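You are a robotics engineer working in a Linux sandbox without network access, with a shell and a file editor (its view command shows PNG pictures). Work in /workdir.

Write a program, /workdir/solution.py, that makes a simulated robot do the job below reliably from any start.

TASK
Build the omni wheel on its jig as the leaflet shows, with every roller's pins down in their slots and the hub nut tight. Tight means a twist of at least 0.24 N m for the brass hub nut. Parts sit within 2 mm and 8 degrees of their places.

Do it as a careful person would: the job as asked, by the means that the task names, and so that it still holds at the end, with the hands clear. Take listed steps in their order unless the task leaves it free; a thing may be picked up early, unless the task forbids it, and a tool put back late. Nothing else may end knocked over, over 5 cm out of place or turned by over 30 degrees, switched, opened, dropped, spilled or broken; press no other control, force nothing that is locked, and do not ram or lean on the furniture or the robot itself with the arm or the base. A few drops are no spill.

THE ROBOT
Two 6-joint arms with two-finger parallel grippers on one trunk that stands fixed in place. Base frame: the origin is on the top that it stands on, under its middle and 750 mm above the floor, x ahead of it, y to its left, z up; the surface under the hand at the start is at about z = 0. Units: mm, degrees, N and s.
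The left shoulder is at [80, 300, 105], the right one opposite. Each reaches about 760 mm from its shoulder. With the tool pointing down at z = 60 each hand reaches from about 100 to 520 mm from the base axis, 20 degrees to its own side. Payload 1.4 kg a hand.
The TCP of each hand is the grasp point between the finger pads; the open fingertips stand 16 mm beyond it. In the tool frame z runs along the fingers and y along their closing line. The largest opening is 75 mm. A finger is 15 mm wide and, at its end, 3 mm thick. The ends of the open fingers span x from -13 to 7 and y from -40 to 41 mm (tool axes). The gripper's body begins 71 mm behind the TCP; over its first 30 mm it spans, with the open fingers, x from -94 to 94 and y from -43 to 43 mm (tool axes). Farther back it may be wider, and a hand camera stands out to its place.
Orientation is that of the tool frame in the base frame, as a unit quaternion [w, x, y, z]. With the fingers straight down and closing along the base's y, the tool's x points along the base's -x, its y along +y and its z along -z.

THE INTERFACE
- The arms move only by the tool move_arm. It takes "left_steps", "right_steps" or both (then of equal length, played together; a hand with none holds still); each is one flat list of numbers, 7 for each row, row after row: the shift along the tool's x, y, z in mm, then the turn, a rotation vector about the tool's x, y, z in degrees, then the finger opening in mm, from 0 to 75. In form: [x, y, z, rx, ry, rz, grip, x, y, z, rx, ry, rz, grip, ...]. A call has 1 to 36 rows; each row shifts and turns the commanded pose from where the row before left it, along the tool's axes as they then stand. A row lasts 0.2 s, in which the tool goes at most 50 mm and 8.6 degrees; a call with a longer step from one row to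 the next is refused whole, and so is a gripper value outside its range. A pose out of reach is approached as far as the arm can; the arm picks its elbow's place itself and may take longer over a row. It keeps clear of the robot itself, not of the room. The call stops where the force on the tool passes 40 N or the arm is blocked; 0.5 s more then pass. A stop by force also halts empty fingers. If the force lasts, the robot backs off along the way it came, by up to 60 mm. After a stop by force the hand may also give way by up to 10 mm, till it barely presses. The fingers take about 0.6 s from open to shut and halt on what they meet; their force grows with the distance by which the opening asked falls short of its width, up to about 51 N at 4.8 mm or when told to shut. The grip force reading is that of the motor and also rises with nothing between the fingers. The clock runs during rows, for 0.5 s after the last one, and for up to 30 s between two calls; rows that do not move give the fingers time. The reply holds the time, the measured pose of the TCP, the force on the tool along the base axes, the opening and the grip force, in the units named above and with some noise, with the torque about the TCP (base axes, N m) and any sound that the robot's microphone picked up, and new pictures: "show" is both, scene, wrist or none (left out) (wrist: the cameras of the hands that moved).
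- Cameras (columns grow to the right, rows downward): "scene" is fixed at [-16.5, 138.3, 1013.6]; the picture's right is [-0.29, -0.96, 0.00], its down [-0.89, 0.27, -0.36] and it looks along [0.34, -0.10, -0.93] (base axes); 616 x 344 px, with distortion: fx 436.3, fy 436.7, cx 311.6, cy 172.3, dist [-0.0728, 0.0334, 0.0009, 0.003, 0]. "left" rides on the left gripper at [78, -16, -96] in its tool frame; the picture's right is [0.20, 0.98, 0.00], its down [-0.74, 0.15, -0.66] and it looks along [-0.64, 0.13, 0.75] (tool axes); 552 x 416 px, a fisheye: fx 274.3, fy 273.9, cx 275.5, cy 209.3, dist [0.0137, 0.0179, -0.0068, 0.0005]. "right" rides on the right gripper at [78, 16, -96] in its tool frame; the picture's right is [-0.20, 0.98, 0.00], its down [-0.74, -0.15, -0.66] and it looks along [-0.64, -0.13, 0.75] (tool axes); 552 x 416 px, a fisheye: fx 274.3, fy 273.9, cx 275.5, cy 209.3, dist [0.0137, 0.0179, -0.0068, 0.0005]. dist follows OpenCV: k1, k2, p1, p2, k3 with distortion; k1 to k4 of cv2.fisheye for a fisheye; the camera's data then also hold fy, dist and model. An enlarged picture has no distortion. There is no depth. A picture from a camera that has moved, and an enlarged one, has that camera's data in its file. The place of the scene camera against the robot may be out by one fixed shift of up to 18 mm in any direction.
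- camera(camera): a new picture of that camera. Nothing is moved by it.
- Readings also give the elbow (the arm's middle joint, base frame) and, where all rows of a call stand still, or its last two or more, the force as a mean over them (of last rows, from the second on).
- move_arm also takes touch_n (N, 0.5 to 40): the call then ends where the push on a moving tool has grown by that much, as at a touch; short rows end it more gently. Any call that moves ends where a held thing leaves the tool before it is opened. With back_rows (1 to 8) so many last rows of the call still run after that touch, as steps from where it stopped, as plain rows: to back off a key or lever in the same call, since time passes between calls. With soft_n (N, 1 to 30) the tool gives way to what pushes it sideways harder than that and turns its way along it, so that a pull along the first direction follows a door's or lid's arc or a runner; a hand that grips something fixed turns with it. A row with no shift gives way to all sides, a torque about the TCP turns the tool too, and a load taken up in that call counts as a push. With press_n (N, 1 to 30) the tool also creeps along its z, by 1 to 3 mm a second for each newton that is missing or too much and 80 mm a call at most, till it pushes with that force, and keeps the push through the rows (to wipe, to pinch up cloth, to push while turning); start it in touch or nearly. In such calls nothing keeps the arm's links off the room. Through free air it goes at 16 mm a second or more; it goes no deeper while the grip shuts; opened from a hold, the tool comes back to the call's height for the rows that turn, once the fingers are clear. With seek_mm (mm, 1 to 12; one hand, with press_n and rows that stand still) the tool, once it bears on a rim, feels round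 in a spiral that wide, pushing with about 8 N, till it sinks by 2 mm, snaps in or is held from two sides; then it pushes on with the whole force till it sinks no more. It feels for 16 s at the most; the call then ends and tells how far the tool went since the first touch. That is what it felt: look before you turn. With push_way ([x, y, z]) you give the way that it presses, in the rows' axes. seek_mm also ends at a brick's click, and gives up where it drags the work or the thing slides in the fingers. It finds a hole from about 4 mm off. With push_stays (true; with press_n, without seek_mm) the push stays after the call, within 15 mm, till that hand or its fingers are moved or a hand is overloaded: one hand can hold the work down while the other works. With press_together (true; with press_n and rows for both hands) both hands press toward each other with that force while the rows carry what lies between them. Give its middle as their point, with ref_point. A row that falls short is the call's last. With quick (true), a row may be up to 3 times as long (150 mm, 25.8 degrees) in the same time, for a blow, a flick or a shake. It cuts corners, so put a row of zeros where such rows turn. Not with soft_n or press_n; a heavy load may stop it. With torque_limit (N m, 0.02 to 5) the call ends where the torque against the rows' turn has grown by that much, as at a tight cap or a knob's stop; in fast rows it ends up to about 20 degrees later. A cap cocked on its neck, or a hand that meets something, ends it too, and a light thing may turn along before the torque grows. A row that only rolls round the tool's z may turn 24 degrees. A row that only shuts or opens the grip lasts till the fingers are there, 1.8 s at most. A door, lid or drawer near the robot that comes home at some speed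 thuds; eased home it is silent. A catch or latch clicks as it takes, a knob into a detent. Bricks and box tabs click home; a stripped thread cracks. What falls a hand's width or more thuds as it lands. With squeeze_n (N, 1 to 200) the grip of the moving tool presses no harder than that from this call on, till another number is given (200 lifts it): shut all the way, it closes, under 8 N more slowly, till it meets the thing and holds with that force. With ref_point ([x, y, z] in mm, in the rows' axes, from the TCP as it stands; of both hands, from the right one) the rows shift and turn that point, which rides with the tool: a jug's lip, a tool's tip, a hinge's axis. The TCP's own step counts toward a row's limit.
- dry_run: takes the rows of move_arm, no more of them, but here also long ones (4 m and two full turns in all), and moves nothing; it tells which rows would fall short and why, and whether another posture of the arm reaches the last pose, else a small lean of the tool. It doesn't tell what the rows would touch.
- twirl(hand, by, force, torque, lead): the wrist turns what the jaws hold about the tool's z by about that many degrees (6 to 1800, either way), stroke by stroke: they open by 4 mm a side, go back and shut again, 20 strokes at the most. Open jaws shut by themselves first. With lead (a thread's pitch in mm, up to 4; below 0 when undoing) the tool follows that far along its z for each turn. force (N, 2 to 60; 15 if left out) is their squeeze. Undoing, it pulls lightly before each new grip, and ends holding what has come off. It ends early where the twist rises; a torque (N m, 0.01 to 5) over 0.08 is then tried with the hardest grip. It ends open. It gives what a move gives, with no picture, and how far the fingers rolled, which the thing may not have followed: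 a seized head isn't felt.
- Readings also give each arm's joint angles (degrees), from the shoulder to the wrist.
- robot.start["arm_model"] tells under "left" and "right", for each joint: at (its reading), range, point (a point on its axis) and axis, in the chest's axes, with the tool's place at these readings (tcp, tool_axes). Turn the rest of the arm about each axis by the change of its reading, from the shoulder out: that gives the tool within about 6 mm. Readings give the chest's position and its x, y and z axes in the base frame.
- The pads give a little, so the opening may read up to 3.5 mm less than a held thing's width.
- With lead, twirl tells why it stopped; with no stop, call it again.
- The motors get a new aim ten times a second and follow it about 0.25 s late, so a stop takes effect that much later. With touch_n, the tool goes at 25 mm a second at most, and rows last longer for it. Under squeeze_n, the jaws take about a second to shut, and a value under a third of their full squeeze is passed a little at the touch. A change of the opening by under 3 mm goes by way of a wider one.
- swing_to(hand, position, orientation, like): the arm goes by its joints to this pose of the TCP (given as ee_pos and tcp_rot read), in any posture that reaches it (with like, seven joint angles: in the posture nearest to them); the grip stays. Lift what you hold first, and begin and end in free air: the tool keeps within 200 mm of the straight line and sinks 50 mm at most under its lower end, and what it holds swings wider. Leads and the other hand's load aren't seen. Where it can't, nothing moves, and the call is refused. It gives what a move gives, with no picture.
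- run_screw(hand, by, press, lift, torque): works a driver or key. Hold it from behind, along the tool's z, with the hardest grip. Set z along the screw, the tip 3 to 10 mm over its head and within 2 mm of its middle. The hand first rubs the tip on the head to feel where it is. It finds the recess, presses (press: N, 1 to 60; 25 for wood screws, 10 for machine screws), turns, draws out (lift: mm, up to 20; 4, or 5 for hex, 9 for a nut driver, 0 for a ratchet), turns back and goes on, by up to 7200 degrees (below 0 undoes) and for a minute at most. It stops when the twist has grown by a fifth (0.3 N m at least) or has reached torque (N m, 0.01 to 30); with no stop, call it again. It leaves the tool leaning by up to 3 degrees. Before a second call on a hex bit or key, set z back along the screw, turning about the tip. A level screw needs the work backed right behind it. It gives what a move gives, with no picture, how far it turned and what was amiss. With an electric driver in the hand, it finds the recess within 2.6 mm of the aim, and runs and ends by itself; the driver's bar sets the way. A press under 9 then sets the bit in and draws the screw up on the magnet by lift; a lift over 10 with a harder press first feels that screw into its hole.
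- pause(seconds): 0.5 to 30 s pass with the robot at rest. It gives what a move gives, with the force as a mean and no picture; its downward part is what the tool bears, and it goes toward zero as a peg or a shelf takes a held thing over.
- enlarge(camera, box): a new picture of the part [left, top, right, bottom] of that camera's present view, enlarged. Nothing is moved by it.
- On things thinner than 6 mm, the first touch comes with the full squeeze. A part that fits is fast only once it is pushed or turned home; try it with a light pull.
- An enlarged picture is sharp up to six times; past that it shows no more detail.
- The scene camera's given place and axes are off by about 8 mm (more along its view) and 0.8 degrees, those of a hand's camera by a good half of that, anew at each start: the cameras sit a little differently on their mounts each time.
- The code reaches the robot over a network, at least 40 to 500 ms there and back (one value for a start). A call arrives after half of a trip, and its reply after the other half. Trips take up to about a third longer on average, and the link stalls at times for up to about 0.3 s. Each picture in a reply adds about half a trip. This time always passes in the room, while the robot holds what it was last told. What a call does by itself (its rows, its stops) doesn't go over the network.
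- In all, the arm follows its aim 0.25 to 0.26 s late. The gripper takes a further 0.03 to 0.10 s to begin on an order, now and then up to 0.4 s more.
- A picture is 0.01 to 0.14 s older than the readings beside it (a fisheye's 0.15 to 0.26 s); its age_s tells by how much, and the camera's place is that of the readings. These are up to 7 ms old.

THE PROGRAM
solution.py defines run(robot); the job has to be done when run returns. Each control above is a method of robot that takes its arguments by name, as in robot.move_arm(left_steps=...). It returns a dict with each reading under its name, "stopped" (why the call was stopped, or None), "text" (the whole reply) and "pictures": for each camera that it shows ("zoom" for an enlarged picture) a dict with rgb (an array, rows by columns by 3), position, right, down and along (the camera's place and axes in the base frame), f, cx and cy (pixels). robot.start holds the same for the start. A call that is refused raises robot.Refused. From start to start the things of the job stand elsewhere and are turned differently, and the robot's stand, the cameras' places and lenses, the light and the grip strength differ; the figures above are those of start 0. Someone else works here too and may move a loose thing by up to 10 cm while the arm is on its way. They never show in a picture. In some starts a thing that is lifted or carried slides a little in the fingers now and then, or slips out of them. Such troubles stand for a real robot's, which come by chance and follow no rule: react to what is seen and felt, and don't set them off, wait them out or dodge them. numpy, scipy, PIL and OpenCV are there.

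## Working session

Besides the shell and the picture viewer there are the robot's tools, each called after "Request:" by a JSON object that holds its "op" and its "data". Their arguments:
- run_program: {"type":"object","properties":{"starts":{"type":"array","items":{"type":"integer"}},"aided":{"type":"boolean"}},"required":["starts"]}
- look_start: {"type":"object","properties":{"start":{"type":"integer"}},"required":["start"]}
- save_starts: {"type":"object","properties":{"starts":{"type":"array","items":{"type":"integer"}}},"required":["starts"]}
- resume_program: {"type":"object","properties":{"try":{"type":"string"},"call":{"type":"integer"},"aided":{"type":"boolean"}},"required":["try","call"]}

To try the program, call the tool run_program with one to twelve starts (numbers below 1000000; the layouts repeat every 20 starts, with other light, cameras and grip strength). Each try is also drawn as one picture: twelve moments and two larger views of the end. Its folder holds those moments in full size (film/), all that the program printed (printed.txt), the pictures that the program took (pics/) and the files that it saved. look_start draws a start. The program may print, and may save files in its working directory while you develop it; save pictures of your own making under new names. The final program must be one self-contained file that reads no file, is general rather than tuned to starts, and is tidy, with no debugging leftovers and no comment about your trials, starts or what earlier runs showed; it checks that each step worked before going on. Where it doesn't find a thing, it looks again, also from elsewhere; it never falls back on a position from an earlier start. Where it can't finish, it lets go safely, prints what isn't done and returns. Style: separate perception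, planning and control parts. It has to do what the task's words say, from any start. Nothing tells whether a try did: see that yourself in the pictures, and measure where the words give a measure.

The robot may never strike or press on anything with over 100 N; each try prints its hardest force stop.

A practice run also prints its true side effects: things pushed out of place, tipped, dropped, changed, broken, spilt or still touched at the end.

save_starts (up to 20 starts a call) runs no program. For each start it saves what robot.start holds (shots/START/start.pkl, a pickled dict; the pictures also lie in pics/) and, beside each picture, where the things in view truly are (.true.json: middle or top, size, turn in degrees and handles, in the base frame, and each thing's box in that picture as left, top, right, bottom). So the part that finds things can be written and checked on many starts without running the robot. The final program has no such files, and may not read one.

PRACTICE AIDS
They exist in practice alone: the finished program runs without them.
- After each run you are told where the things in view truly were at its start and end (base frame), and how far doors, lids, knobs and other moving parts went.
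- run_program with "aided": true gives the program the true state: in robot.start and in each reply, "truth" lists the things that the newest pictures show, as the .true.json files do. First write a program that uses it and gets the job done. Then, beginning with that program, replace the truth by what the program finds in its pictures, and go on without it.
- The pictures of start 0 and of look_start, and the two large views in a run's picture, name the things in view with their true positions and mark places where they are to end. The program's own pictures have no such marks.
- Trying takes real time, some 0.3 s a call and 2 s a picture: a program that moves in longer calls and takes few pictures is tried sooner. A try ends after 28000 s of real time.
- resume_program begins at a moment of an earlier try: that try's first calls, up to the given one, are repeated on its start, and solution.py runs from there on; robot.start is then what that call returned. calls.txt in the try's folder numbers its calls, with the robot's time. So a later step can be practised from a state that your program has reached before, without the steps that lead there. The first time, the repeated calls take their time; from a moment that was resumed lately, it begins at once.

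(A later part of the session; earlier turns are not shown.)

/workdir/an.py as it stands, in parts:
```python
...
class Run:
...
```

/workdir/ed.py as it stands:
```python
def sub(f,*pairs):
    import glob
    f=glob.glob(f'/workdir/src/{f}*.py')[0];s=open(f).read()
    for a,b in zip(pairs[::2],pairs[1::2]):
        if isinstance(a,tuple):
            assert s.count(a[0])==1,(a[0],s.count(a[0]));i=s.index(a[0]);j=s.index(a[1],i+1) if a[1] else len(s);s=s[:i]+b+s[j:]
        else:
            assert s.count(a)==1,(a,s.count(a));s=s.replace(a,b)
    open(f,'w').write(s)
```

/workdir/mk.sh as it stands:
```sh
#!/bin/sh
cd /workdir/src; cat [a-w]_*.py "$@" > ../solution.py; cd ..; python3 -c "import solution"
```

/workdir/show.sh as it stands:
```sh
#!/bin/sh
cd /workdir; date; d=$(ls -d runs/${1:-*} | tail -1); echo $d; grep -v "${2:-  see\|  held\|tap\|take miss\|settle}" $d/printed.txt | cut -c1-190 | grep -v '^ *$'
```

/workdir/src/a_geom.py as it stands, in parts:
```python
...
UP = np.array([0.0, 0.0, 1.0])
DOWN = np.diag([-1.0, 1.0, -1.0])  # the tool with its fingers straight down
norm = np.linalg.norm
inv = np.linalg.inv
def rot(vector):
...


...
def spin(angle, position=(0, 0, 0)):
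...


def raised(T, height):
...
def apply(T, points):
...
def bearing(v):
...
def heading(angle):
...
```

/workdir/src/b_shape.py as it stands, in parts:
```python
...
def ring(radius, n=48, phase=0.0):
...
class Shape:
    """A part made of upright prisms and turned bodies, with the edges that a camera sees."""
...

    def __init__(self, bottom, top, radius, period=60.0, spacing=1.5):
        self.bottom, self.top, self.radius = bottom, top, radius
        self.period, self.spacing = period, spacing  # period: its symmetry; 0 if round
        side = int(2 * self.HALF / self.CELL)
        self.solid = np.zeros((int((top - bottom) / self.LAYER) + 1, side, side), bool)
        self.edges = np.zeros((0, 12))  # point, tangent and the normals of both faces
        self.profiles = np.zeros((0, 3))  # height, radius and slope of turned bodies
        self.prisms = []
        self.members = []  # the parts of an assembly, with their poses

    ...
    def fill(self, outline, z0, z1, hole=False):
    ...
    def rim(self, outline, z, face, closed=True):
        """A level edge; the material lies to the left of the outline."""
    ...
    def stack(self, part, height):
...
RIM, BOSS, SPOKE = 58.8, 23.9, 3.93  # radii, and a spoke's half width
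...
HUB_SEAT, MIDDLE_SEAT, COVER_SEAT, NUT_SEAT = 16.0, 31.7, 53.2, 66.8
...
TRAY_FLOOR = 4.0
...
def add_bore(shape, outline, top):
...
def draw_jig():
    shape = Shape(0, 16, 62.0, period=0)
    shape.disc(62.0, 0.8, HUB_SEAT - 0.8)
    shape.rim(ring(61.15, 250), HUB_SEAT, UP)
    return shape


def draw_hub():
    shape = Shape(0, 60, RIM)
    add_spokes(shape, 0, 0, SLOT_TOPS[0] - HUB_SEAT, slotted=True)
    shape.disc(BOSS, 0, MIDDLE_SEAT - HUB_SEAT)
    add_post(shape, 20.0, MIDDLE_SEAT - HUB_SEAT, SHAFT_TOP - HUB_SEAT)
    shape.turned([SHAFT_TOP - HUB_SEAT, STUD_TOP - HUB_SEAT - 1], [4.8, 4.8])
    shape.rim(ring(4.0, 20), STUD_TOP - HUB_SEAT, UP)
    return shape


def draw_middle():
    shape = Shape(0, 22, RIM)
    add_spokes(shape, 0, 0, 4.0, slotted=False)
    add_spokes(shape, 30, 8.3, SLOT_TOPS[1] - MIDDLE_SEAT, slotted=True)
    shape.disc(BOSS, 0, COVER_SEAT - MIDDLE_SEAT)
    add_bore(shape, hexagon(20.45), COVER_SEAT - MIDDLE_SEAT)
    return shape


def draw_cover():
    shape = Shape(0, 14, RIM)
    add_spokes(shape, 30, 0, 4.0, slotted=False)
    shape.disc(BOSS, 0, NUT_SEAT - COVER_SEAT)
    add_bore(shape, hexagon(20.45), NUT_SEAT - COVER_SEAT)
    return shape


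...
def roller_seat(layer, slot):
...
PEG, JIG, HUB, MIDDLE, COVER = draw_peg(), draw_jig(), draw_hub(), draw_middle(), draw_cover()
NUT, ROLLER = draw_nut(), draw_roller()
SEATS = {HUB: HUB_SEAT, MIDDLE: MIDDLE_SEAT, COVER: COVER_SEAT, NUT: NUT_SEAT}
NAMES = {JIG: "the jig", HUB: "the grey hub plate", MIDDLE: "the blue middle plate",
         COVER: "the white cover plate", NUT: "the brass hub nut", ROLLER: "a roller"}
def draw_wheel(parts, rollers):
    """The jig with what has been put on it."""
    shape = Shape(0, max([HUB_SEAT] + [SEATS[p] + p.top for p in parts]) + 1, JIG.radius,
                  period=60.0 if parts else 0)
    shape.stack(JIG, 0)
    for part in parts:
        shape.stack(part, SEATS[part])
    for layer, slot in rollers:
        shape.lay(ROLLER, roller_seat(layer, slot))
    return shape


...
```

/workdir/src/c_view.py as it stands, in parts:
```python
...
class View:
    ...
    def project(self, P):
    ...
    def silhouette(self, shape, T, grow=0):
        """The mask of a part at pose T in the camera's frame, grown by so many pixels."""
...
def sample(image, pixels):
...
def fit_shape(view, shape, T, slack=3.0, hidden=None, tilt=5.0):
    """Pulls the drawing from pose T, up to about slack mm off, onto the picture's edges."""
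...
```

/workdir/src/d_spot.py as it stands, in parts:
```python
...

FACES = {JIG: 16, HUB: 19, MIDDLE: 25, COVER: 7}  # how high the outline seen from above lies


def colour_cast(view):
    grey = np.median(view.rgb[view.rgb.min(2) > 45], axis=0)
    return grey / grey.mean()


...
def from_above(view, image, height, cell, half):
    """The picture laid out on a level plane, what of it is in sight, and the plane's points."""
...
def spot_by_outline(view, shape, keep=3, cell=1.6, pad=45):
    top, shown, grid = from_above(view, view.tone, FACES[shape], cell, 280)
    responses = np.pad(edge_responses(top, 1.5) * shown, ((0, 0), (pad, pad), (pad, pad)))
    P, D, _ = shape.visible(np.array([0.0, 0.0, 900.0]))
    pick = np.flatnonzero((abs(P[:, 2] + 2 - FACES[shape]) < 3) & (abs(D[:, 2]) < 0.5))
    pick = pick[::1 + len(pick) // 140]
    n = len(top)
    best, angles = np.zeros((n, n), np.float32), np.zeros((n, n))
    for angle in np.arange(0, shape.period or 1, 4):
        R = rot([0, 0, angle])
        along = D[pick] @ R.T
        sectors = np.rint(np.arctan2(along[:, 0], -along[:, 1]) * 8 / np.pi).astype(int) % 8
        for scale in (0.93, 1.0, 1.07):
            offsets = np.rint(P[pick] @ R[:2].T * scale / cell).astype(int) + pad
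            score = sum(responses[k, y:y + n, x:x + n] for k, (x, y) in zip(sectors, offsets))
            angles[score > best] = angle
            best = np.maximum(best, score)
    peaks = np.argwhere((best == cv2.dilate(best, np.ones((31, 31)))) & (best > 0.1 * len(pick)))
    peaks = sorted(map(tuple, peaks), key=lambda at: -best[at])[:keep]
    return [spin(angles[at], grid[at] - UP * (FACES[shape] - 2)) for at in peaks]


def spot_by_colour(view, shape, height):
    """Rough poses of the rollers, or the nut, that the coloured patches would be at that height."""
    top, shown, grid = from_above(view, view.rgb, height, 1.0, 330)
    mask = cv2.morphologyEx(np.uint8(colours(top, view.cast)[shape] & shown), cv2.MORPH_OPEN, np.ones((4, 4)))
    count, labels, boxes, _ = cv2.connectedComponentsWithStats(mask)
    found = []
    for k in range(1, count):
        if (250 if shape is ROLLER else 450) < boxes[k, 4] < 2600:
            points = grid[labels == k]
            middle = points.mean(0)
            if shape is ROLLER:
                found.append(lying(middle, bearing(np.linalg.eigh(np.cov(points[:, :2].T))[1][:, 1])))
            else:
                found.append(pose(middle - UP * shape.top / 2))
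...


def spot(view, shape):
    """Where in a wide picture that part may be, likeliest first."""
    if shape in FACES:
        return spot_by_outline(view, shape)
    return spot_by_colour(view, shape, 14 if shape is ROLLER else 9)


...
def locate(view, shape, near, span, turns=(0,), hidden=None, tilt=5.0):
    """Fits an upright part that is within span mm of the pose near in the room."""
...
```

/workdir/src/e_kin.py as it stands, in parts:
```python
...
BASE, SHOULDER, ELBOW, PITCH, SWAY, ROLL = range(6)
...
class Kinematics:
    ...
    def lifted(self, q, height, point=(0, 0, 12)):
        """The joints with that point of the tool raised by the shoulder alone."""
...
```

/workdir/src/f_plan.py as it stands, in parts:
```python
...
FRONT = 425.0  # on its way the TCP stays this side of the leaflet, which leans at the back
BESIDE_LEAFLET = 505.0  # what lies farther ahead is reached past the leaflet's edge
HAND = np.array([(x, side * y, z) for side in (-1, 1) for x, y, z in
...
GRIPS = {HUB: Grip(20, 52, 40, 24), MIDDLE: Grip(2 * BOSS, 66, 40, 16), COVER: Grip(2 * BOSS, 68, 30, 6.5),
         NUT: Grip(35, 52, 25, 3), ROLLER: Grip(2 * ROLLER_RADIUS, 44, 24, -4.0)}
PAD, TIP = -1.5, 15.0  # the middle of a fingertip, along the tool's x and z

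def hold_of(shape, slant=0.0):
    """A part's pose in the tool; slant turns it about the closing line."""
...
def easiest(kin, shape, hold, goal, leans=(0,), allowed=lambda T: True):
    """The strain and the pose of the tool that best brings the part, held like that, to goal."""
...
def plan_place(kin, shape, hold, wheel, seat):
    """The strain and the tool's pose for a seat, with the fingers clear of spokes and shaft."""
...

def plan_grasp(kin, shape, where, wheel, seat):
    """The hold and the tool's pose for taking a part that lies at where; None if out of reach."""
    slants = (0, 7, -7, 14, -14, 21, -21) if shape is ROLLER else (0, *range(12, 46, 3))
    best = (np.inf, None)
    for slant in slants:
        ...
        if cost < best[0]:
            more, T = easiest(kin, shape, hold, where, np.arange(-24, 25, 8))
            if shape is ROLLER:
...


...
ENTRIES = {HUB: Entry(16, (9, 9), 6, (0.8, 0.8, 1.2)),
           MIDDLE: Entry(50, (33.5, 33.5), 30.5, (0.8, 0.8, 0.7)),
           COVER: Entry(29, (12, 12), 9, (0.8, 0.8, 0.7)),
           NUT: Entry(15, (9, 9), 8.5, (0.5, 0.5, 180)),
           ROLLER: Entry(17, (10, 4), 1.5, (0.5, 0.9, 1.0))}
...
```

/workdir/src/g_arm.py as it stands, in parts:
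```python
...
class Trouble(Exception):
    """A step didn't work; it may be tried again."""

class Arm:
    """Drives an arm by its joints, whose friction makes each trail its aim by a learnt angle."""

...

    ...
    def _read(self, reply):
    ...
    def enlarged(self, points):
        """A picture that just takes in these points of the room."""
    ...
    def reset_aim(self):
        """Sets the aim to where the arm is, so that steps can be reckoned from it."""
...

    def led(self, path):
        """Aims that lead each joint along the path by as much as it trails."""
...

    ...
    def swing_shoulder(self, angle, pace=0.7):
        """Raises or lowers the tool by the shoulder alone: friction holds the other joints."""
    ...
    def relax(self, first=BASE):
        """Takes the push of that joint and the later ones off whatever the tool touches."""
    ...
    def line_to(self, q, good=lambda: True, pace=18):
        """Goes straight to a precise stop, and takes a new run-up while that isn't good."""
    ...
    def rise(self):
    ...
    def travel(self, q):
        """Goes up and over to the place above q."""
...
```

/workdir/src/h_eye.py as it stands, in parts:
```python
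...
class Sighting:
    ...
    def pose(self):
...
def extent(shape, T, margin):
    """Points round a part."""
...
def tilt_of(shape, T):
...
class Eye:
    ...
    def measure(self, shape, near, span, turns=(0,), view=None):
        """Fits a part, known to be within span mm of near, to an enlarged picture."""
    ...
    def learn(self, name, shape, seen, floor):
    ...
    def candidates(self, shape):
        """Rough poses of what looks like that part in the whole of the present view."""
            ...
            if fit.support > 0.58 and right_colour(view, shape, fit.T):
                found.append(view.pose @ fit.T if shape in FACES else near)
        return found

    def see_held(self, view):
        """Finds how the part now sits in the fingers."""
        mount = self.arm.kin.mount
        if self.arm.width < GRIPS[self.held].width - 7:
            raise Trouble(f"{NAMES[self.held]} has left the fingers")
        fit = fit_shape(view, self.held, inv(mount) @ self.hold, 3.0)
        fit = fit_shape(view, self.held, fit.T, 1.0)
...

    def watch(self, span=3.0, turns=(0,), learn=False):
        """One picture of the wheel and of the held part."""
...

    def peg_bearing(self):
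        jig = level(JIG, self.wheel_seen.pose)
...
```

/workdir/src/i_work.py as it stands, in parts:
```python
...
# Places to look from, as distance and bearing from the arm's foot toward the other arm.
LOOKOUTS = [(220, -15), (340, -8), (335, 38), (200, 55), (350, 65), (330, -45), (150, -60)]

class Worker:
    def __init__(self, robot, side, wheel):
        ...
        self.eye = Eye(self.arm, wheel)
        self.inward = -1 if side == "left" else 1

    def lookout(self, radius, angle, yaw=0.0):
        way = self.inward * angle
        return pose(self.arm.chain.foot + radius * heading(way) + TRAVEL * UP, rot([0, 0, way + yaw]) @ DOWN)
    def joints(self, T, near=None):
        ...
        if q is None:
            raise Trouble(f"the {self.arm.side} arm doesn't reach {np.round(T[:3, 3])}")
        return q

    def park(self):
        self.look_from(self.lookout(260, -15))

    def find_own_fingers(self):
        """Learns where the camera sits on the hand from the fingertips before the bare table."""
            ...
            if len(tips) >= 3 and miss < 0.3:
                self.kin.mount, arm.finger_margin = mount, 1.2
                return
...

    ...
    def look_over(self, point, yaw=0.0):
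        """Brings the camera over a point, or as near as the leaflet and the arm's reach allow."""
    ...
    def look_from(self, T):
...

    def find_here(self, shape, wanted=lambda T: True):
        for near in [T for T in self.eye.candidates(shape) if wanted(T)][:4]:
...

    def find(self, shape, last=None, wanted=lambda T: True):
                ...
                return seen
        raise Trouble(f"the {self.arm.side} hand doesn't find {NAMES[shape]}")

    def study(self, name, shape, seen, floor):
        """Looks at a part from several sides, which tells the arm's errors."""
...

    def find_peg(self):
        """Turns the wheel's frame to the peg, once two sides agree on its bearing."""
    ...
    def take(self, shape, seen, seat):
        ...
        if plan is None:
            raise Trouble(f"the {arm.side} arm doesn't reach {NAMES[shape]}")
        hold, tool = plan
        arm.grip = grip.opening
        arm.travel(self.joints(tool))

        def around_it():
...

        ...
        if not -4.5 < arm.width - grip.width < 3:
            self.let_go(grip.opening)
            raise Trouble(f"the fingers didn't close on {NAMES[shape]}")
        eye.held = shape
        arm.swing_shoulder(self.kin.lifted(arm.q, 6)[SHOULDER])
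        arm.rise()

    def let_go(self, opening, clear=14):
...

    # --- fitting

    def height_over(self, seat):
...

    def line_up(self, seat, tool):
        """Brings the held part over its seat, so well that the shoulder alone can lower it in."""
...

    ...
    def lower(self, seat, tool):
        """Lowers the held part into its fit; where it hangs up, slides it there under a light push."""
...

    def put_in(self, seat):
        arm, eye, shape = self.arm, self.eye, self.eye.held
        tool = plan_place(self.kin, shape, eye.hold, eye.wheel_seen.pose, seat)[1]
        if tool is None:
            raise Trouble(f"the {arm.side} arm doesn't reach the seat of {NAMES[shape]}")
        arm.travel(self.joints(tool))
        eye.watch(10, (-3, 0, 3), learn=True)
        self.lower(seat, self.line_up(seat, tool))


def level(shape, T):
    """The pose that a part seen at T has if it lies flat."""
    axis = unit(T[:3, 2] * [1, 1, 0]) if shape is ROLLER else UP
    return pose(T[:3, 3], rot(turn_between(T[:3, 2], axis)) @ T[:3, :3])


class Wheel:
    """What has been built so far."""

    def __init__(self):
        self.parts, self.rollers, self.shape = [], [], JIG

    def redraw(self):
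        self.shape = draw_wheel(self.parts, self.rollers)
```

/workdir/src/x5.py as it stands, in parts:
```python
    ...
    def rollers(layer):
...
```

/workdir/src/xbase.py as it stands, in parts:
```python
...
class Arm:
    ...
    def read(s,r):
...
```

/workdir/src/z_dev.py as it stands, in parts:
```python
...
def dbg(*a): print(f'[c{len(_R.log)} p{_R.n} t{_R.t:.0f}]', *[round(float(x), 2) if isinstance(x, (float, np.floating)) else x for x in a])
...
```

```bash
cd /workdir && cat > t2.py <<'E'
from ed import sub
sub('g_','''class Arm:
''','''class Missing(Trouble):
    """This hand doesn't find the part or doesn't reach it; the other may."""


class Arm:
''')
sub('b_','''    def __init__(self, bottom, top, radius, period=60.0, spacing=1.5):
        self.bottom, self.top, self.radius = bottom, top, radius
''','''    def __init__(self, bottom, top, radius, face=None, period=60.0, spacing=1.5):
        self.bottom, self.top, self.radius = bottom, top, radius
        self.face = face  # how high the outline lies by which it is spotted; None: by its colour
''','Shape(0, 16, 62.0, period=0)','Shape(0, 16, 62.0, face=16, period=0)','Shape(0, 60, RIM)','Shape(0, 60, RIM, face=19)',
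'Shape(0, 22, RIM)','Shape(0, 22, RIM, face=25)','Shape(0, 14, RIM)','Shape(0, 14, RIM, face=7)',
'''                  period=60.0 if parts else 0)''','''                  JIG.face, period=60.0 if parts else 0)''')
sub('d_spot',('FACES = {','def colour_cast'),'\n','''    if shape in FACES:
        return spot_by_outline(view, shape)''','''    if shape.face:
        return spot_by_outline(view, shape)''')
import re
f='src/d_spot.py';s=open(f).read().replace('FACES[shape]','shape.face');open(f,'w').write(s)
sub('h_','if shape in FACES else near','if shape.face else near',
('    def see_held','        fit = fit_shape(view, self.held, inv'),'''    def see_held(self, view):
        """Finds how the part now sits in the fingers."""
        mount = self.arm.kin.mount
''',
('    def watch','    def peg_bearing'),'''    def wheel_view(self, span):
        near = self.wheel_seen.pose
        points = [extent(JIG, near, span), extent(JIG, raised(near, 42), 0)]
        if self.held is not None:
            points.append(extent(self.held, self.arm.tool @ self.hold, 2))
        return self.arm.enlarged(np.vstack(points))

    def see_wheel(self, view, span, turns=(0,), learn=False):
        near = self.wheel_seen.pose
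        seen = self.measure(self.wheel.shape, near, span, turns, view)
        if seen is None:
            raise Trouble("the wheel isn't where it was")
        if not self.wheel.parts:
            seen.T = seen.T @ spin(bearing(near[:3, 0]) - bearing(seen.pose[:3, 0]))
        if learn:
            self.learn("wheel", self.wheel.shape, seen, (0, 0))
        self.wheel_seen, self.wheel.place = seen, seen.pose

    def watch(self, span=3.0, turns=(0,), learn=False):
        """One picture of the wheel and of the held part."""
        self.feel_held()
        view = self.wheel_view(span)
        if self.held is not None:
            self.see_held(view)
        self.see_wheel(view, span, turns, learn)

    def feel_held(self):
        if self.held is not None and self.arm.width < GRIPS[self.held].width - 9:
            name, self.held = NAMES[self.held], None
            raise Trouble(f"{name} has left the fingers")

    def on_wheel(self, shape, seat):
        """Looks for a part that has been let go, in its seat or elsewhere on the wheel."""
        wheel, view = self.wheel_seen.pose, self.wheel_view(6)
        rises = np.linspace(0, ENTRIES[shape].gates[0], 4 if shape is MIDDLE else 2)
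        guesses = [raised(wheel @ seat, rise) for rise in rises]
        if not shape.face:
            taken = [wheel @ roller_seat(*slot) for slot in self.wheel.rollers if shape is ROLLER]
            guesses += [T for rise in (0, 12)
                        for T in spot_by_colour(view, shape, seat[2, 3] + rise, taken)
                        if norm((T - wheel)[:2, 3]) < RIM]
        for near in guesses:
            turns = (-4, 0, 4) if near is guesses[0] else np.arange(-30, 30, 5)
            seen = self.measure(shape, near, 5, turns, view)
            if seen:
                view.hidden = view.hidden | view.silhouette(shape, seen.T, 1 + view.f[0] / 150)
                self.see_wheel(view, 4, (-3, 0, 3))
                return seen
        return None

''')
sub('d_spot',('def spot_by_colour','    mask = cv2.morph'),'''def spot_by_colour(view, shape, height, known=()):
    """Rough poses of the rollers, or the nut, that the coloured patches would be at that height."""
    rgb = view.rgb.copy()
    for T in known:
        rgb[view.silhouette(shape, inv(view.pose) @ T, view.f[0] / 80) > 0] = 0
    top, shown, grid = from_above(view, rgb, height, 1.0, 330)
''')
sub('i_',
'raise Trouble(f"the {self.arm.side} arm doesn\'t reach {np','raise Missing(f"the {self.arm.side} arm doesn\'t reach {np',
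'raise Trouble(f"the {self.arm.side} hand doesn\'t find','raise Missing(f"the {self.arm.side} hand doesn\'t find',
'raise Trouble(f"the {arm.side} arm doesn\'t reach {NAMES','raise Missing(f"the {arm.side} arm doesn\'t reach {NAMES',
'self.lookout(260, -15)','self.lookout(250, -32)',
'''        self.inward = -1 if side == "left" else 1
''','''        self.inward = -1 if side == "left" else 1
        self.knows_fingers = False
        self.vacated = {}  # where each kind of part was last taken from the bench
''',
"arm.finger_margin = mount, 1.2","arm.finger_margin, self.knows_fingers = mount, 1.2, True",
('    def find_here','    def study'),'''    def loose(self, shape, T):
        """Whether something seen at T can be a part that lies beside the wheel."""
        if shape.face or self.eye.wheel_seen is None:
            return True
        camera, middle = self.kin.camera(self.arm.q)[:3, 3], self.eye.wheel_seen.pose[:3, 3]
        sight = np.linspace(T[:3, 3], camera, 60) - middle
        return not (norm(sight[sight[:, 2] < 65, :2], axis=1) < JIG.radius + 3).any()

    def find_here(self, shape):
        """The left hand takes the rollers nearest to it, the right hand the farthest."""
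        found = [T for T in self.eye.candidates(shape) if self.loose(shape, T)]
        if shape is ROLLER:
            found.sort(key=lambda T: -self.inward * norm(T[:3, 3] - abs(self.arm.chain.foot)))
        for near in found[:4]:
            seen = self.eye.measure(shape, near, 8, (-4, 0, 4))
            if seen and tilt_of(shape, seen.pose) < 14 and -8 < seen.pose[2, 3] < 32:
                return seen if seen.pose[0, 3] < LEAFLET else self.confirm(shape, seen)
        return None

    def confirm(self, shape, seen):
        """Tells a part from its picture on the leaflet, which shifts when seen from elsewhere."""
        x, y, _ = self.arm.tool[:3, 3]
        way = (seen.pose - self.arm.tool)[:3, 3]
        aside = np.cross(UP, heading(bearing(way))) * 70 * np.sign(self.arm.chain.foot[1] - y + 0.1)
        self.look_from(pose(aside + [x, y, 0], rot([0, 0, bearing(way - aside)]) @ DOWN))
        again = self.eye.measure(shape, seen.pose, 10, (-4, 0, 4))
        return again if again and norm((again.pose - seen.pose)[:3, 3]) < 14 else None

    def find(self, shape, last=None):
        """Looks for a loose part, first near its last place, then from everywhere."""
        self.arm.rise()
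        self.arm.grip = 75.0
        places = [self.lookout(*place) for place in LOOKOUTS]
        if last is not None:
            self.look_over(last)
            seen = self.find_here(shape)
            if seen:
                return seen
            places.sort(key=lambda T: norm(T[:2, 3] - last[:2]))
        for T in places:
            self.look_from(T)
            seen = self.find_here(shape)
            if seen:
                return seen
        raise Missing(f"the {self.arm.side} hand doesn't find {NAMES.get(shape, 'the wheel')}")

    def find_wheel(self):
        eye, shape, near, seen = self.eye, self.wheel.shape, self.wheel.place, None
        if near is not None:
            self.look_over(near[:3, 3])
            seen = eye.measure(shape, near, 35, (-8, -4, 0, 4, 8))
        if seen is None:
            seen = self.find(shape, BETWEEN_ARMS if near is None else near[:3, 3])
            seen = eye.measure(shape, seen.pose, 3, np.arange(0, 360, 60)) or seen
        eye.wheel_seen = seen if eye.practised else self.study("wheel", shape, seen, (0, 0))
        self.wheel.place = eye.wheel_seen.pose
        if not self.wheel.parts:
            self.find_peg()

''',
'''        arm.grip = grip.opening
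        arm.travel(self.joints(tool))
''','''        on_wheel = norm((seen.pose - eye.wheel_seen.pose)[:2, 3]) < JIG.radius
        opening = 32 if on_wheel and shape is ROLLER else grip.opening
        arm.rise()
        arm.grip = opening
        arm.travel(self.joints(tool))
''','self.let_go(grip.opening)','self.let_go(opening)',
'''        eye.held = shape
''','''        eye.held = shape
        if not on_wheel:
            self.vacated[shape] = level(shape, seen.pose)
''',
'''    # --- fitting
''','''    def set_down(self):
        """Puts the held part on a free place of the bench, to take it anew."""
        arm, eye, shape = self.arm, self.eye, self.eye.held
        place = self.vacated.get(HUB if shape is NUT else shape, self.vacated.get(shape))
        tool = None if place is None else easiest(self.kin, shape, eye.hold, place, LEANS)[1]
        if tool is None:
            raise Trouble(f"there is no place to set {NAMES[shape]} down")
        arm.travel(self.joints(tool))
        arm.line_to(self.kin.lifted(self.joints(tool, arm.q), 10))
        arm.swing_shoulder(self.kin.lifted(arm.q, -15)[SHOULDER])
        self.let_go(GRIPS[shape].opening)
        return place[:3, 3]

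    # --- fitting
''',
('    def put_in','def level(shape'),'''    def put_in(self, seat):
        arm, eye, shape = self.arm, self.eye, self.eye.held
        for _ in range(2):
            tool = plan_place(self.kin, shape, eye.hold, eye.wheel_seen.pose, seat)[1]
            if tool is None or (shape is NUT and not turns_true(self.kin, eye.hold)):
                raise Trouble(f"{NAMES[shape]} can't be fitted as it is held")
            hold = eye.hold
            arm.travel(self.joints(tool))
            eye.watch(10, (-6, -3, 0, 3, 6), learn=True)
            if norm((eye.hold - hold)[:3, 3]) < 2.5 and norm((eye.hold - hold)[:3, 2]) < 0.07:
                break
        self.lower(seat, self.line_up(seat, tool))

    def tighten(self):
        arm = self.arm
        arm.relax()
        for _ in range(4):
            reply = arm.twirl(by=1080, force=20, torque=0.36, lead=1.5)
            dbg('twirl', reply['text'], self.height_over(pose([0, 0, NUT_SEAT])))
            if reply["stopped"]:
                break

    def sits(self, shape, seat, seen):
        """Whether a part that was seen on the wheel is home."""
        if seen is None:
            return False
        goal = self.eye.wheel_seen.pose @ seat
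        dbg('PLACED', NAMES[shape], (inv(goal) @ seen.pose)[:3, 3], norm(np.cross(seen.pose[:3, 2], goal[:3, 2])) * 57)
        return (norm((seen.pose - goal)[:3, 3]) < 2
                and norm(np.cross(seen.pose[:3, 2], goal[:3, 2])) < np.radians(4))

    def inspect(self, shape, seat):
        self.look_over(self.eye.wheel_seen.pose[:3, 3])
        return self.eye.on_wheel(shape, seat)

    def install(self, seat):
        """Puts the held part in its seat, lets go and looks whether it is home."""
        shape = self.eye.held
        try:
            self.put_in(seat)
        except Trouble as trouble:
            dbg('AGAIN', trouble)
            if self.eye.held is None:
                raise
            self.put_in(seat)
        if shape is NUT:
            self.tighten()
        self.let_go(24 if shape is ROLLER else GRIPS[shape].opening)
        seen = self.eye.on_wheel(shape, seat) if shape is ROLLER else self.inspect(shape, seat)
        if not self.sits(shape, seat, seen):
            raise Trouble(f"{NAMES[shape]} isn't home")


''',
('class Wheel',None),'''class Wheel:
    """What has been built so far, and where it was last seen."""

    def __init__(self):
        self.parts, self.rollers, self.shape, self.place = [], [], JIG, None

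    def add(self, shape, slot):
        if shape is ROLLER:
            self.rollers.append(slot)
        else:
            self.parts.append(shape)
        self.shape = draw_wheel(self.parts, self.rollers)

''',
'LOOKOUTS = [','BETWEEN_ARMS = np.array([290.0, 80.0, 0.0])\nLOOKOUTS = [')
sub('f_','BESIDE_LEAFLET = 505.0','LEAFLET = 470.0  # what seems to lie farther ahead may be a picture on it\nBESIDE_LEAFLET = 505.0',
'PAD, TIP = -1.5, 15.0','LEANS = np.arange(-24, 25, 8)  # of the tool, round a roller that lies on the bench\nPAD, TIP = -1.5, 15.0',
'where, np.arange(-24, 25, 8))','where, LEANS)',
'def plan_grasp','''def roller_strain(kin, wheel, seat):
    return min(abs(slant) + plan_place(kin, ROLLER, hold_of(ROLLER, slant), wheel, seat)[0]
               for slant in SLANTS)


def turns_true(kin, hold):
    """Whether the nut, held like that, lies on the axis of the wrist's roll."""
    return norm(hold[:2, 3] + kin.state[12:14]) < 5 and norm(hold[:2, 2]) < np.radians(5)


def plan_grasp''','slants = (0, 7, -7, 14, -14, 21, -21) if','slants = SLANTS if',
'PAD, TIP = -1.5, 15.0','SLANTS = (0, 7, -7, 14, -14, 21, -21)  # of a roller between the fingers\nPAD, TIP = -1.5, 15.0')
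sub('g_','    def led(self','''    def twirl(self, **options):
        self._read(self.robot.twirl(hand=self.side, **options))
        reply, self.grip = self.reply, float(np.clip(self.width, 0, 75))
        self.reset_aim()
        return reply

    def led(self''')
E
python3 t2.py; cat > src/j_job.py <<'E'

# =============================================================================
# The job
# =============================================================================


class Job:
    TRIES = 8

    def __init__(self, robot):
        self.robot, self.wheel = robot, Wheel()
        self.left, self.right = (Worker(robot, side, self.wheel) for side in ("left", "right"))
        self.active = None
        self.last_places = {ROLLER: np.array([310.0, -170.0, 0.0])}

    def other(self, worker):
        return self.right if worker is self.left else self.left

    def call(self, worker):
        """Gives the bench to one hand."""
        if self.active is not worker:
            self.other(worker).park()
            self.active = worker
        if not worker.knows_fingers:
            worker.find_own_fingers()

    def attempt(self, worker, shape, seat, after_trouble):
        self.call(worker)
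        seen = None
        if worker.eye.held is not None:
            self.last_places[shape] = worker.set_down()
        elif after_trouble and worker.eye.wheel_seen and shape in worker.vacated:
            seen = worker.inspect(shape, seat)
            if worker.sits(shape, seat, seen):
                return
        if shape is HUB and not worker.eye.practised:
            hub = worker.study(NAMES[HUB], HUB, worker.find(HUB), (0, TRAY_FLOOR))
            self.last_places[HUB] = hub.pose[:3, 3]
        if seen is None:
            if after_trouble or worker.eye.wheel_seen is None:
                worker.find_wheel()
            seen = worker.find(shape, self.last_places.get(shape))
            self.last_places[shape] = seen.pose[:3, 3]
        worker.take(shape, seen, seat)
        worker.install(seat)

    def fit(self, worker, shape, slot=None):
        seat = roller_seat(*slot) if shape is ROLLER else pose([0, 0, SEATS[shape]])
        for count in range(self.TRIES):
            try:
                self.attempt(worker, shape, seat, count > 0)
            except (Trouble, self.robot.Refused) as trouble:
                dbg('TROUBLE')
                print(f"trying again: {trouble}")
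                if isinstance(trouble, Missing) and self.wheel.parts and worker.eye.held is None:
                    worker = self.other(worker)
            else:
                self.wheel.add(shape, slot)
                return
        raise Trouble(f"gave up on {NAMES[shape]}")

    def fit_rollers(self, layer):
        """The right hand, on the rollers' side, fills all slots but those that it reaches badly."""
        def for_left(slot):
            left, right = (roller_strain(worker.kin, self.wheel.place, roller_seat(*slot))
                           for worker in (self.left, self.right))
            return right > left + 14

        slots = {(layer, k): for_left((layer, k)) for k in range(6)}
        for slot in sorted(slots, key=slots.get, reverse=True):
            self.fit(self.left if slots[slot] else self.right, ROLLER, slot)

    def build(self):
        self.fit(self.left, HUB)
        self.fit_rollers(0)
        self.fit(self.left, MIDDLE)
        self.fit_rollers(1)
        self.fit(self.left, COVER)
        self.fit(self.left, NUT)

    def undone(self):
        left = [NAMES[part] for part in SEATS if part not in self.wheel.parts]
        missing = 12 - len(self.wheel.rollers)
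        return left + [f"{missing} of the rollers"] * bool(missing)

    def clear_hands(self):
        for worker in (self.left, self.right):
            try:
                if worker.eye.held is not None:
                    worker.set_down()
                if worker is self.active:
                    worker.park()
            except (Trouble, self.robot.Refused) as trouble:
                print(f"the {worker.arm.side} hand isn't clear: {trouble}")


def run(robot):
    job = Job(robot)
    try:
        job.build()
        print("The wheel is built and its nut is tight.")
    except Trouble as trouble:
        print(f"Stopped: {trouble}. Not done: {', '.join(job.undone())}.")
    finally:
        job.clear_hands()
E
echo "Job.fit_rollers=lambda s,l:None" > src/x8.py; ./mk.sh x8.py z_dev.py
```

```text
(no output)
```

Request:
{"op": "run_program", "data": {"starts": [0], "aided": true}}

```text
start 0: the program ran to its end; ended at 533 s after 211 calls; force stops 0; side effects: none; picture: runs/020_start0/film.png
truly, at the start (base frame, mm): steel wheel jig middle [292.0, 58.0, 13.0], turned -4.0 degrees; grey hub plate middle [244.0, 321.0, 34.0], turned -94.0 degrees; blue middle plate middle [306.0, 449.0, 15.0], turned -80.0 degrees; white cover plate middle [386.0, 315.0, 11.0], turned -104.0 degrees; red roller middle [253.0, -103.0, 14.0], turned -177.0 degrees; red roller middle [257.0, -184.0, 14.0], turned -177.0 degrees; red roller middle [261.0, -266.0, 14.0], turned -177.0 degrees; red roller middle [315.0, -100.0, 14.0], turned -177.0 degrees; red roller middle [319.0, -182.0, 14.0], turned -177.0 degrees; red roller middle [323.0, -263.0, 14.0], turned -177.0 degrees; red roller middle [377.0, -97.0, 14.0], turned -177.0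 degrees; red roller middle [381.0, -179.0, 14.0], turned -177.0 degrees; red roller middle [385.0, -261.0, 14.0], turned -177.0 degrees; red roller middle [439.0, -94.0, 14.0], turned -177.0 degrees; red roller middle [443.0, -176.0, 14.0], turned -177.0 degrees; red roller middle [447.0, -258.0, 14.0], turned -177.0 degrees
truly, at the end (base frame, mm): steel wheel jig middle [292.0, 58.0, 13.0], turned -4.0 degrees; grey hub plate middle [292.0, 58.0, 46.0], turned -124.0 degrees; blue middle plate middle [292.0, 58.0, 43.0], turned -124.0 degrees; white cover plate middle [292.0, 58.0, 61.0], turned -124.0 degrees; red roller middle [253.0, -103.0, 14.0], turned -177.0 degrees; red roller middle [257.0, -184.0, 14.0], turned -177.0 degrees; red roller middle [261.0, -266.0, 14.0], turned -177.0 degrees; red roller middle [315.0, -100.0, 14.0], turned -177.0 degrees; red roller middle [319.0, -182.0, 14.0], turned -177.0 degrees; red roller middle [323.0, -263.0, 14.0], turned -177.0 degrees; red roller middle [377.0, -97.0, 14.0], turned -177.0 degrees; red roller middle [381.0, -179.0, 14.0], turned -177.0 degrees; red roller middle [385.0, -261.0, 14.0], turned -177.0 degrees; red roller middle [439.0, -94.0, 14.0], turned -177.0 degrees; red roller middle [443.0, -176.0, 14.0], turned -177.0 degrees; red roller middle [447.0, -258.0, 14.0], turned -177.0 degrees
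```

```bash
cd /workdir && ./show.sh "020*" '  see\|  held\|settle\|mount\|state\|peg\|\^\|File\|^right\|^chest\|elbow:' | cut -c1-240
```

```text
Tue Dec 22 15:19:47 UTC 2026
runs/020_start0
[c44 p20 t112] gripped 19.6 38.9 [-2.16  0.   38.68]
[c50 p22 t128] line up [-0.22 -1.02 -0.03] 15.34 elbow 91.3
[c52 p23 t131] LOWERED the grey hub plate 1.51 [-0.34 -0.77  0.   -0.05  0.51  1.51] [-2.7, 4.0, 2.1]
[c53 p23 t133] down? 1.67 [4.4, -4.6, 3.4]
[c59 p24 t144] PLACED the grey hub plate [0.22 0.14 0.91] 0.25
[c69 p28 t172] gripped 46.7 39.8 [-1.86  0.   31.47]
[c75 p30 t188] line up [-0.96  0.23  0.07] 49.02 elbow 85.41
[c77 p31 t193] LOWERED the blue middle plate 25.96 [-0.3  -1.21  0.    0.01  0.33 25.96] [0.5, 0.3, 0.9]
[c78 p31 t197] down? 1.26 [5.7, -4.3, 3.7]
[c84 p32 t208] TROUBLE
trying again: the wheel isn't where it was
[c86 p33 t213] PLACED the blue middle plate [-1.63 -1.5   4.76] 4.71
[c93 p35 t230] gripped 46.8 39.9 [-0.98  0.   31.73]
[c99 p37 t242] line up [ 0.9  -0.07 -0.16] 49.95 elbow 85.51
[c101 p38 t246] LOWERED the blue middle plate 23.59 [-0.31 -1.75  0.    0.25  0.26 23.59] [-0.5, 1.0, 1.6]
[c102 p38 t250] down? 1.3 [5.0, -4.0, 4.7]
[c108 p39 t261] TROUBLE
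trying again: the wheel isn't where it was
[c110 p40 t266] PLACED the blue middle plate [-0.12  0.45  1.01] 0.54
[c120 p44 t295] gripped 46.7 28.6 [-0.79  0.   22.45]
[c126 p46 t310] line up [-0.   -0.09  0.02] 28.96 elbow 87.6
[c128 p47 t314] LOWERED the white cover plate 2.5 [-0.46 -1.31  0.   -0.14  0.2   2.5 ] [-0.3, 1.5, 1.1]
[c129 p47 t317] down? 1.72 [3.8, -4.4, 4.3]
[c135 p48 t328] PLACED the white cover plate [-0.15  0.04  0.93] 0.52
[c140 p51 t344] TROUBLE
trying again: the brass hub nut isn't where it was
[c153 p59 t377] TROUBLE
trying again: the brass hub nut isn't where it was
[c160 p63 t396] TROUBLE
trying again: the brass hub nut isn't where it was
[c175 p72 t434] TROUBLE
trying again: the brass hub nut isn't where it was
[c183 p76 t455] TROUBLE
trying again: the brass hub nut isn't where it was
[c190 p80 t474] TROUBLE
trying again: the brass hub nut isn't where it was
[c199 p85 t497] TROUBLE
trying again: the brass hub nut isn't where it was
[c209 p90 t523] TROUBLE
trying again: the brass hub nut isn't where it was
Stopped: gave up on the brass hub nut. Not done: the brass hub nut, 12 of the rollers.
```

```bash
cd /workdir && ./show.sh "020*" zzz | grep "see.*\(p24\|p32\|p33\|p48\|p50\|p51\|p58\|p59\)\|\(p24\|p32\|p33\|p48\|p50\|p51\|p58\|p59\) .*see" | cut -c1-150; python3 an.py '020*' 32 48 50 51 r51 59
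```

```text
[c59 p24 t144]   see the grey hub plate 0.96 1013 [273.37  57.19  16.99] d [ 0.9  -0.79  0.92] tilt 0.28 yaw 55.48
[c59 p24 t144]   see the jig 0.91 304 [273.32  56.89   0.08] d [ 0.91 -1.06  0.01] tilt 0.19 yaw 55.81
[c84 p32 t208]   see the blue middle plate 0.97 1387 [271.2   58.36  32.17] d [0.24 0.05 0.59] tilt 0.31 yaw 55.28
[c84 p32 t208]   see wheel 0.58 108 [273.71  58.25  -5.73] d [ 2.57 -0.04 -5.61] tilt 5.13 yaw 53.75
[c86 p33 t213]   see the blue middle plate 0.96 1384 [271.18  58.34  32.31] d [0.22 0.02 0.74] tilt 0.28 yaw 55.32
[c86 p33 t213]   see wheel 0.61 138 [273.02  58.6   -4.17] d [ 1.88  0.31 -4.04] tilt 4.47 yaw 53.62
[c135 p48 t328]   see the white cover plate 0.97 731 [271.27  57.73  53.83] d [ 0.4  -0.9   0.41] tilt 0.37 yaw 55.59
[c135 p48 t328]   see wheel 0.83 906 [271.46  57.7   -0.3 ] d [ 0.54 -0.88 -0.52] tilt 0.16 yaw 55.53
[c138 p50 t336]   see the brass hub nut 0.77 245 [381.4  184.11  -2.25] d [ 1.52 -1.92 -4.25] tilt 0.1 yaw -0.0
[c140 p51 t344]   see the brass hub nut 0.56 182 [379.05 187.45  -0.85] d [-2.34  3.34  1.4 ] tilt 0.05 yaw 0.0
[c151 p58 t370]   see the brass hub nut 0.68 218 [381.15 188.84  -3.77] d [ 2.39  0.79 -5.77] tilt 0.13 yaw -0.0
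[c153 p59 t377]   see the brass hub nut 0.55 193 [378.96 187.73  -0.72] d [-2.19 -1.11  3.05] tilt 0.04 yaw -0.0
```

View /workdir/v/a.png

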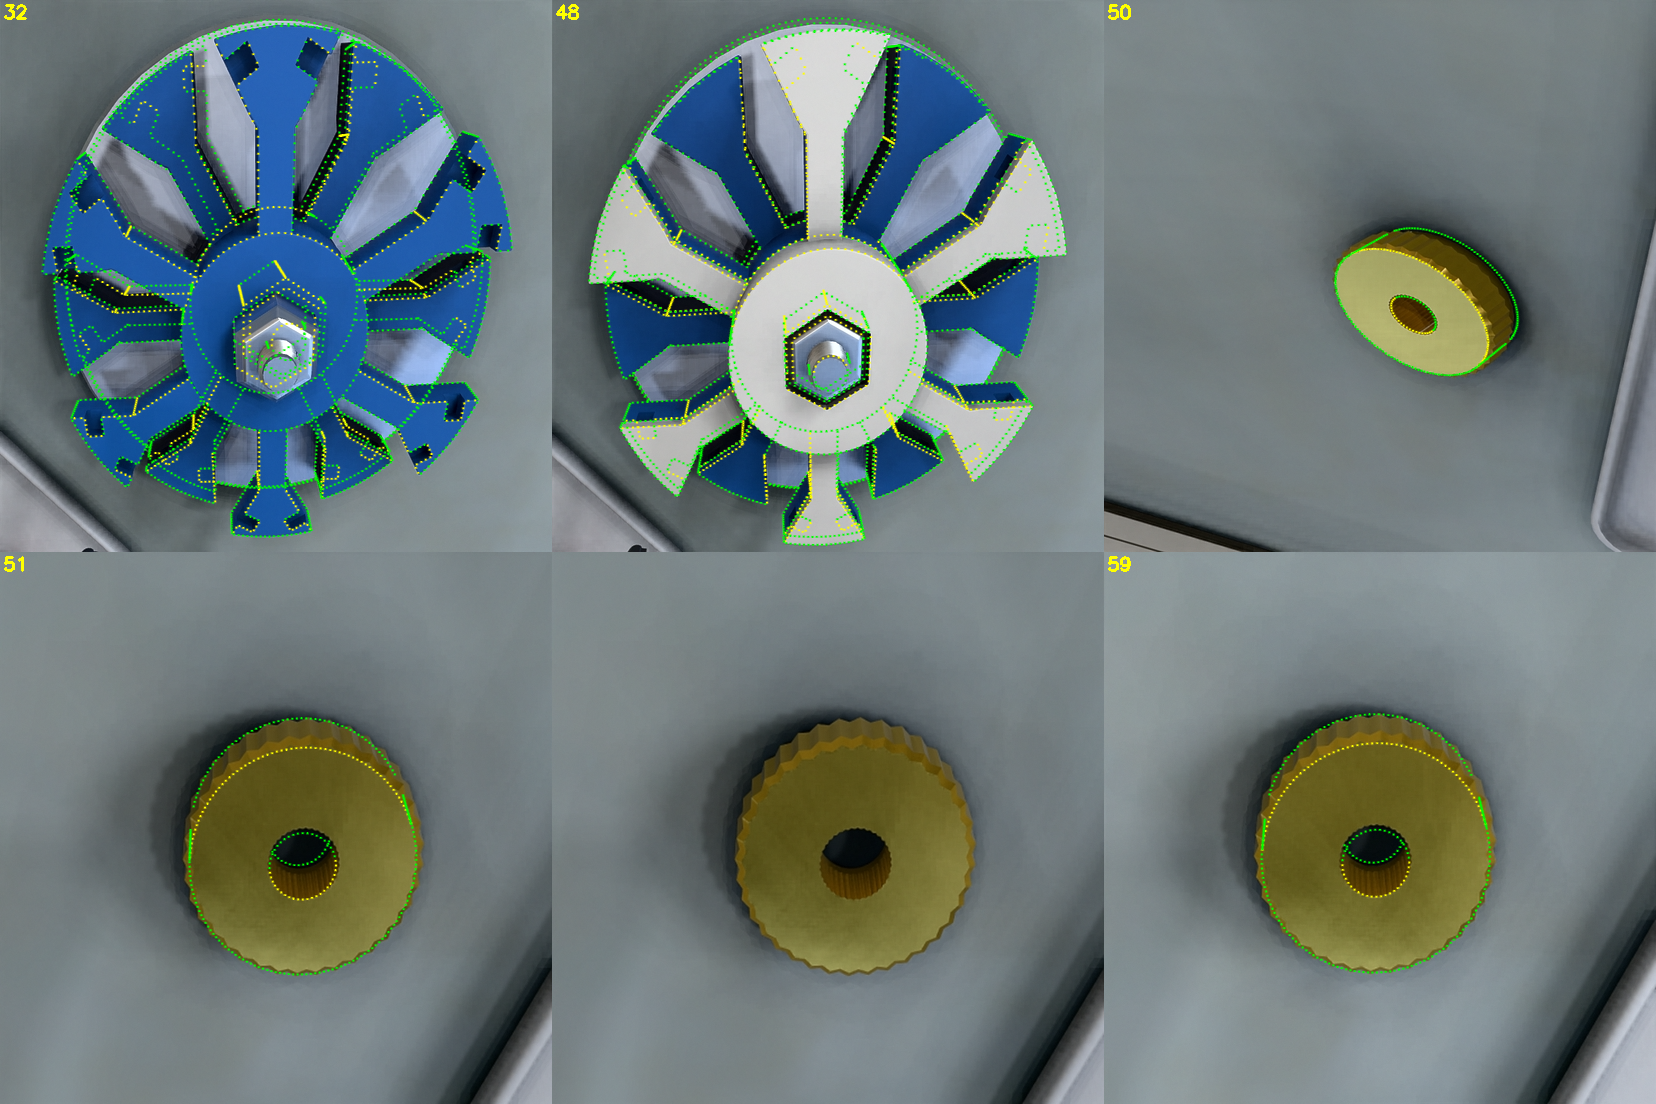

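```bash
cd /workdir && cat > t1.py <<'E'
from an import *
r=Run('020*');np.set_printoptions(precision=2,suppress=True,linewidth=170)
ims=[]
for n in(51,50):
    N=[x for x in r.notes if x['n']==n][-1];v=r.view(N);W=N['cam']@N['T'];top=apply(W,[0,0,14]);c=N['cam'][:3,3]
    p=c+(top-c)*(14-c[2])/(top[2]-c[2]);a=np.radians(np.arange(0,360,.25));R=np.arange(3,22,.08)
    P=p+np.stack([np.outer(R,np.cos(a)),np.outer(R,np.sin(a)),0*np.outer(R,a)],-1)
    im=sample(v.rgb,v.project(apply(inv(v.pose),P)));im=np.uint8(255*(im/255.)**.7)
    for k in(5,16,17,18): im[int((k-3)/.08),::12]=(255,0,0)
    ims+=[im[10:40],im[135:]]
cv2.imwrite('v/a.png',cv2.resize(np.vstack(ims)[...,::-1],None,fx=1,fy=2))
E
python3 t1.py
```

```text
(no output)
```

View /workdir/v/a.png

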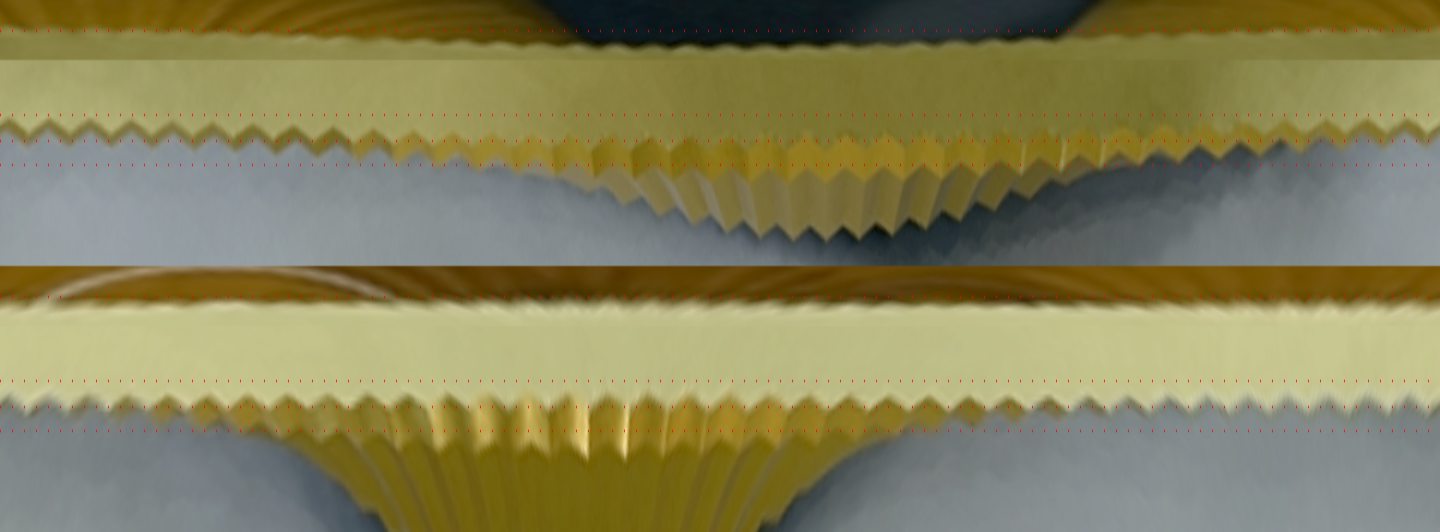

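```bash
cd /workdir && cat > t1.py <<'E'
from an import *
r=Run('020*');np.set_printoptions(precision=2,suppress=True,linewidth=170)
def nut(top=17.1,tooth=.6,ch=1.4,bore=5.25,low=1.4,R=18):
    shape=Shape(0,14,18,period=10.,spacing=.7);k=ring(1,72)*np.tile([1,1-tooth/18],36)[:,None]
    shape.fill(R*k,low,14-ch);shape.fill(top*k,0,14)
    shape.rim(top*k,14,UP);shape.rim(R*k,14-ch,UP);shape.rim(R*k,low,-UP);add_bore(shape,ring(bore,44),14);return shape
Ns=[x for x in r.notes if 'nut' in x['shape']];Ns=[n for n in Ns if abs((n['cam']@n['T'])[0,3]-380)<9][:8];V=[r.view(n) for n in Ns]
def ev(**k):
    s=nut(**k);F=[]
    for N,v in zip(Ns,V):
        W=level(s,N['cam']@N['T']);c=N['cam'][:3,3];W[:3,3]=c+(W[:3,3]-c)*c[2]/(c[2]-W[2,3]);F.append(locate(v,s,W,3,(-4,0,4),tilt=.3))
    print(k,np.mean([f.count for f in F]).round(),np.array([f.support for f in F]),np.array([(N['cam']@f.T)[2,3] for N,f in zip(Ns,F)]).round(1))
ev()
for k,vs in dict(top=(16.9,17.3),tooth=(.75,),ch=(1,1.8),bore=(5.1,5.4),low=(.01,.8,2)).items():
    for x in vs: ev(**{k:x})
E
python3 t1.py
```

```text
{} 349.0 [0.79 0.83 0.82 0.84 0.8  0.79 0.83 0.84] [ 0.4  0.3  0.5 -0.3  0.   0.3  0.3  0.7]
{'top': 16.9} 355.0 [0.83 0.85 0.86 0.84 0.82 0.83 0.87 0.83] [2.3 1.4 1.5 1.6 1.2 1.3 1.6 1.7]
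{'top': 17.3} 315.0 [0.76 0.69 0.7  0.78 0.69 0.71 0.72 0.7 ] [-1.9  0.7  0.8 -2.6  0.4  0.5 -2.4  1. ]
{'tooth': 0.75} 348.0 [0.78 0.83 0.82 0.85 0.81 0.8  0.84 0.83] [1.3 1.2 1.4 0.6 0.9 1.3 1.2 1.6]
{'ch': 1} 354.0 [0.82 0.82 0.84 0.85 0.81 0.82 0.84 0.83] [ 0.6  0.2  0.2 -0.  -0.1  0.1  0.2  0.4]
{'ch': 1.8} 324.0 [0.76 0.73 0.79 0.77 0.73 0.79 0.75 0.77] [ 0.3  1.3  1.2 -0.5  1.   1.  -0.5  1.4]
{'bore': 5.1} 336.0 [0.79 0.76 0.76 0.86 0.74 0.7  0.78 0.76] [ 0.5  0.4  0.6 -0.2  0.1  0.5  0.5  0.8]
{'bore': 5.4} 353.0 [0.8  0.82 0.86 0.85 0.81 0.83 0.83 0.86] [ 0.2  0.2  0.3 -0.4 -0.1  0.3  0.2  0.6]
{'low': 0.01} 348.0 [0.78 0.81 0.85 0.8  0.83 0.78 0.84 0.83] [ 0.4  0.2  0.5 -0.2 -0.   0.4  0.2  0.7]
{'low': 0.8} 350.0 [0.8  0.83 0.85 0.82 0.83 0.79 0.86 0.81] [ 0.3  0.3  0.5 -0.3  0.   0.4  0.4  0.7]
{'low': 2} 353.0 [0.86 0.8  0.86 0.85 0.81 0.81 0.86 0.85] [ 0.1  0.3  0.4 -0.2 -0.1  0.4  0.3  0.7]
```

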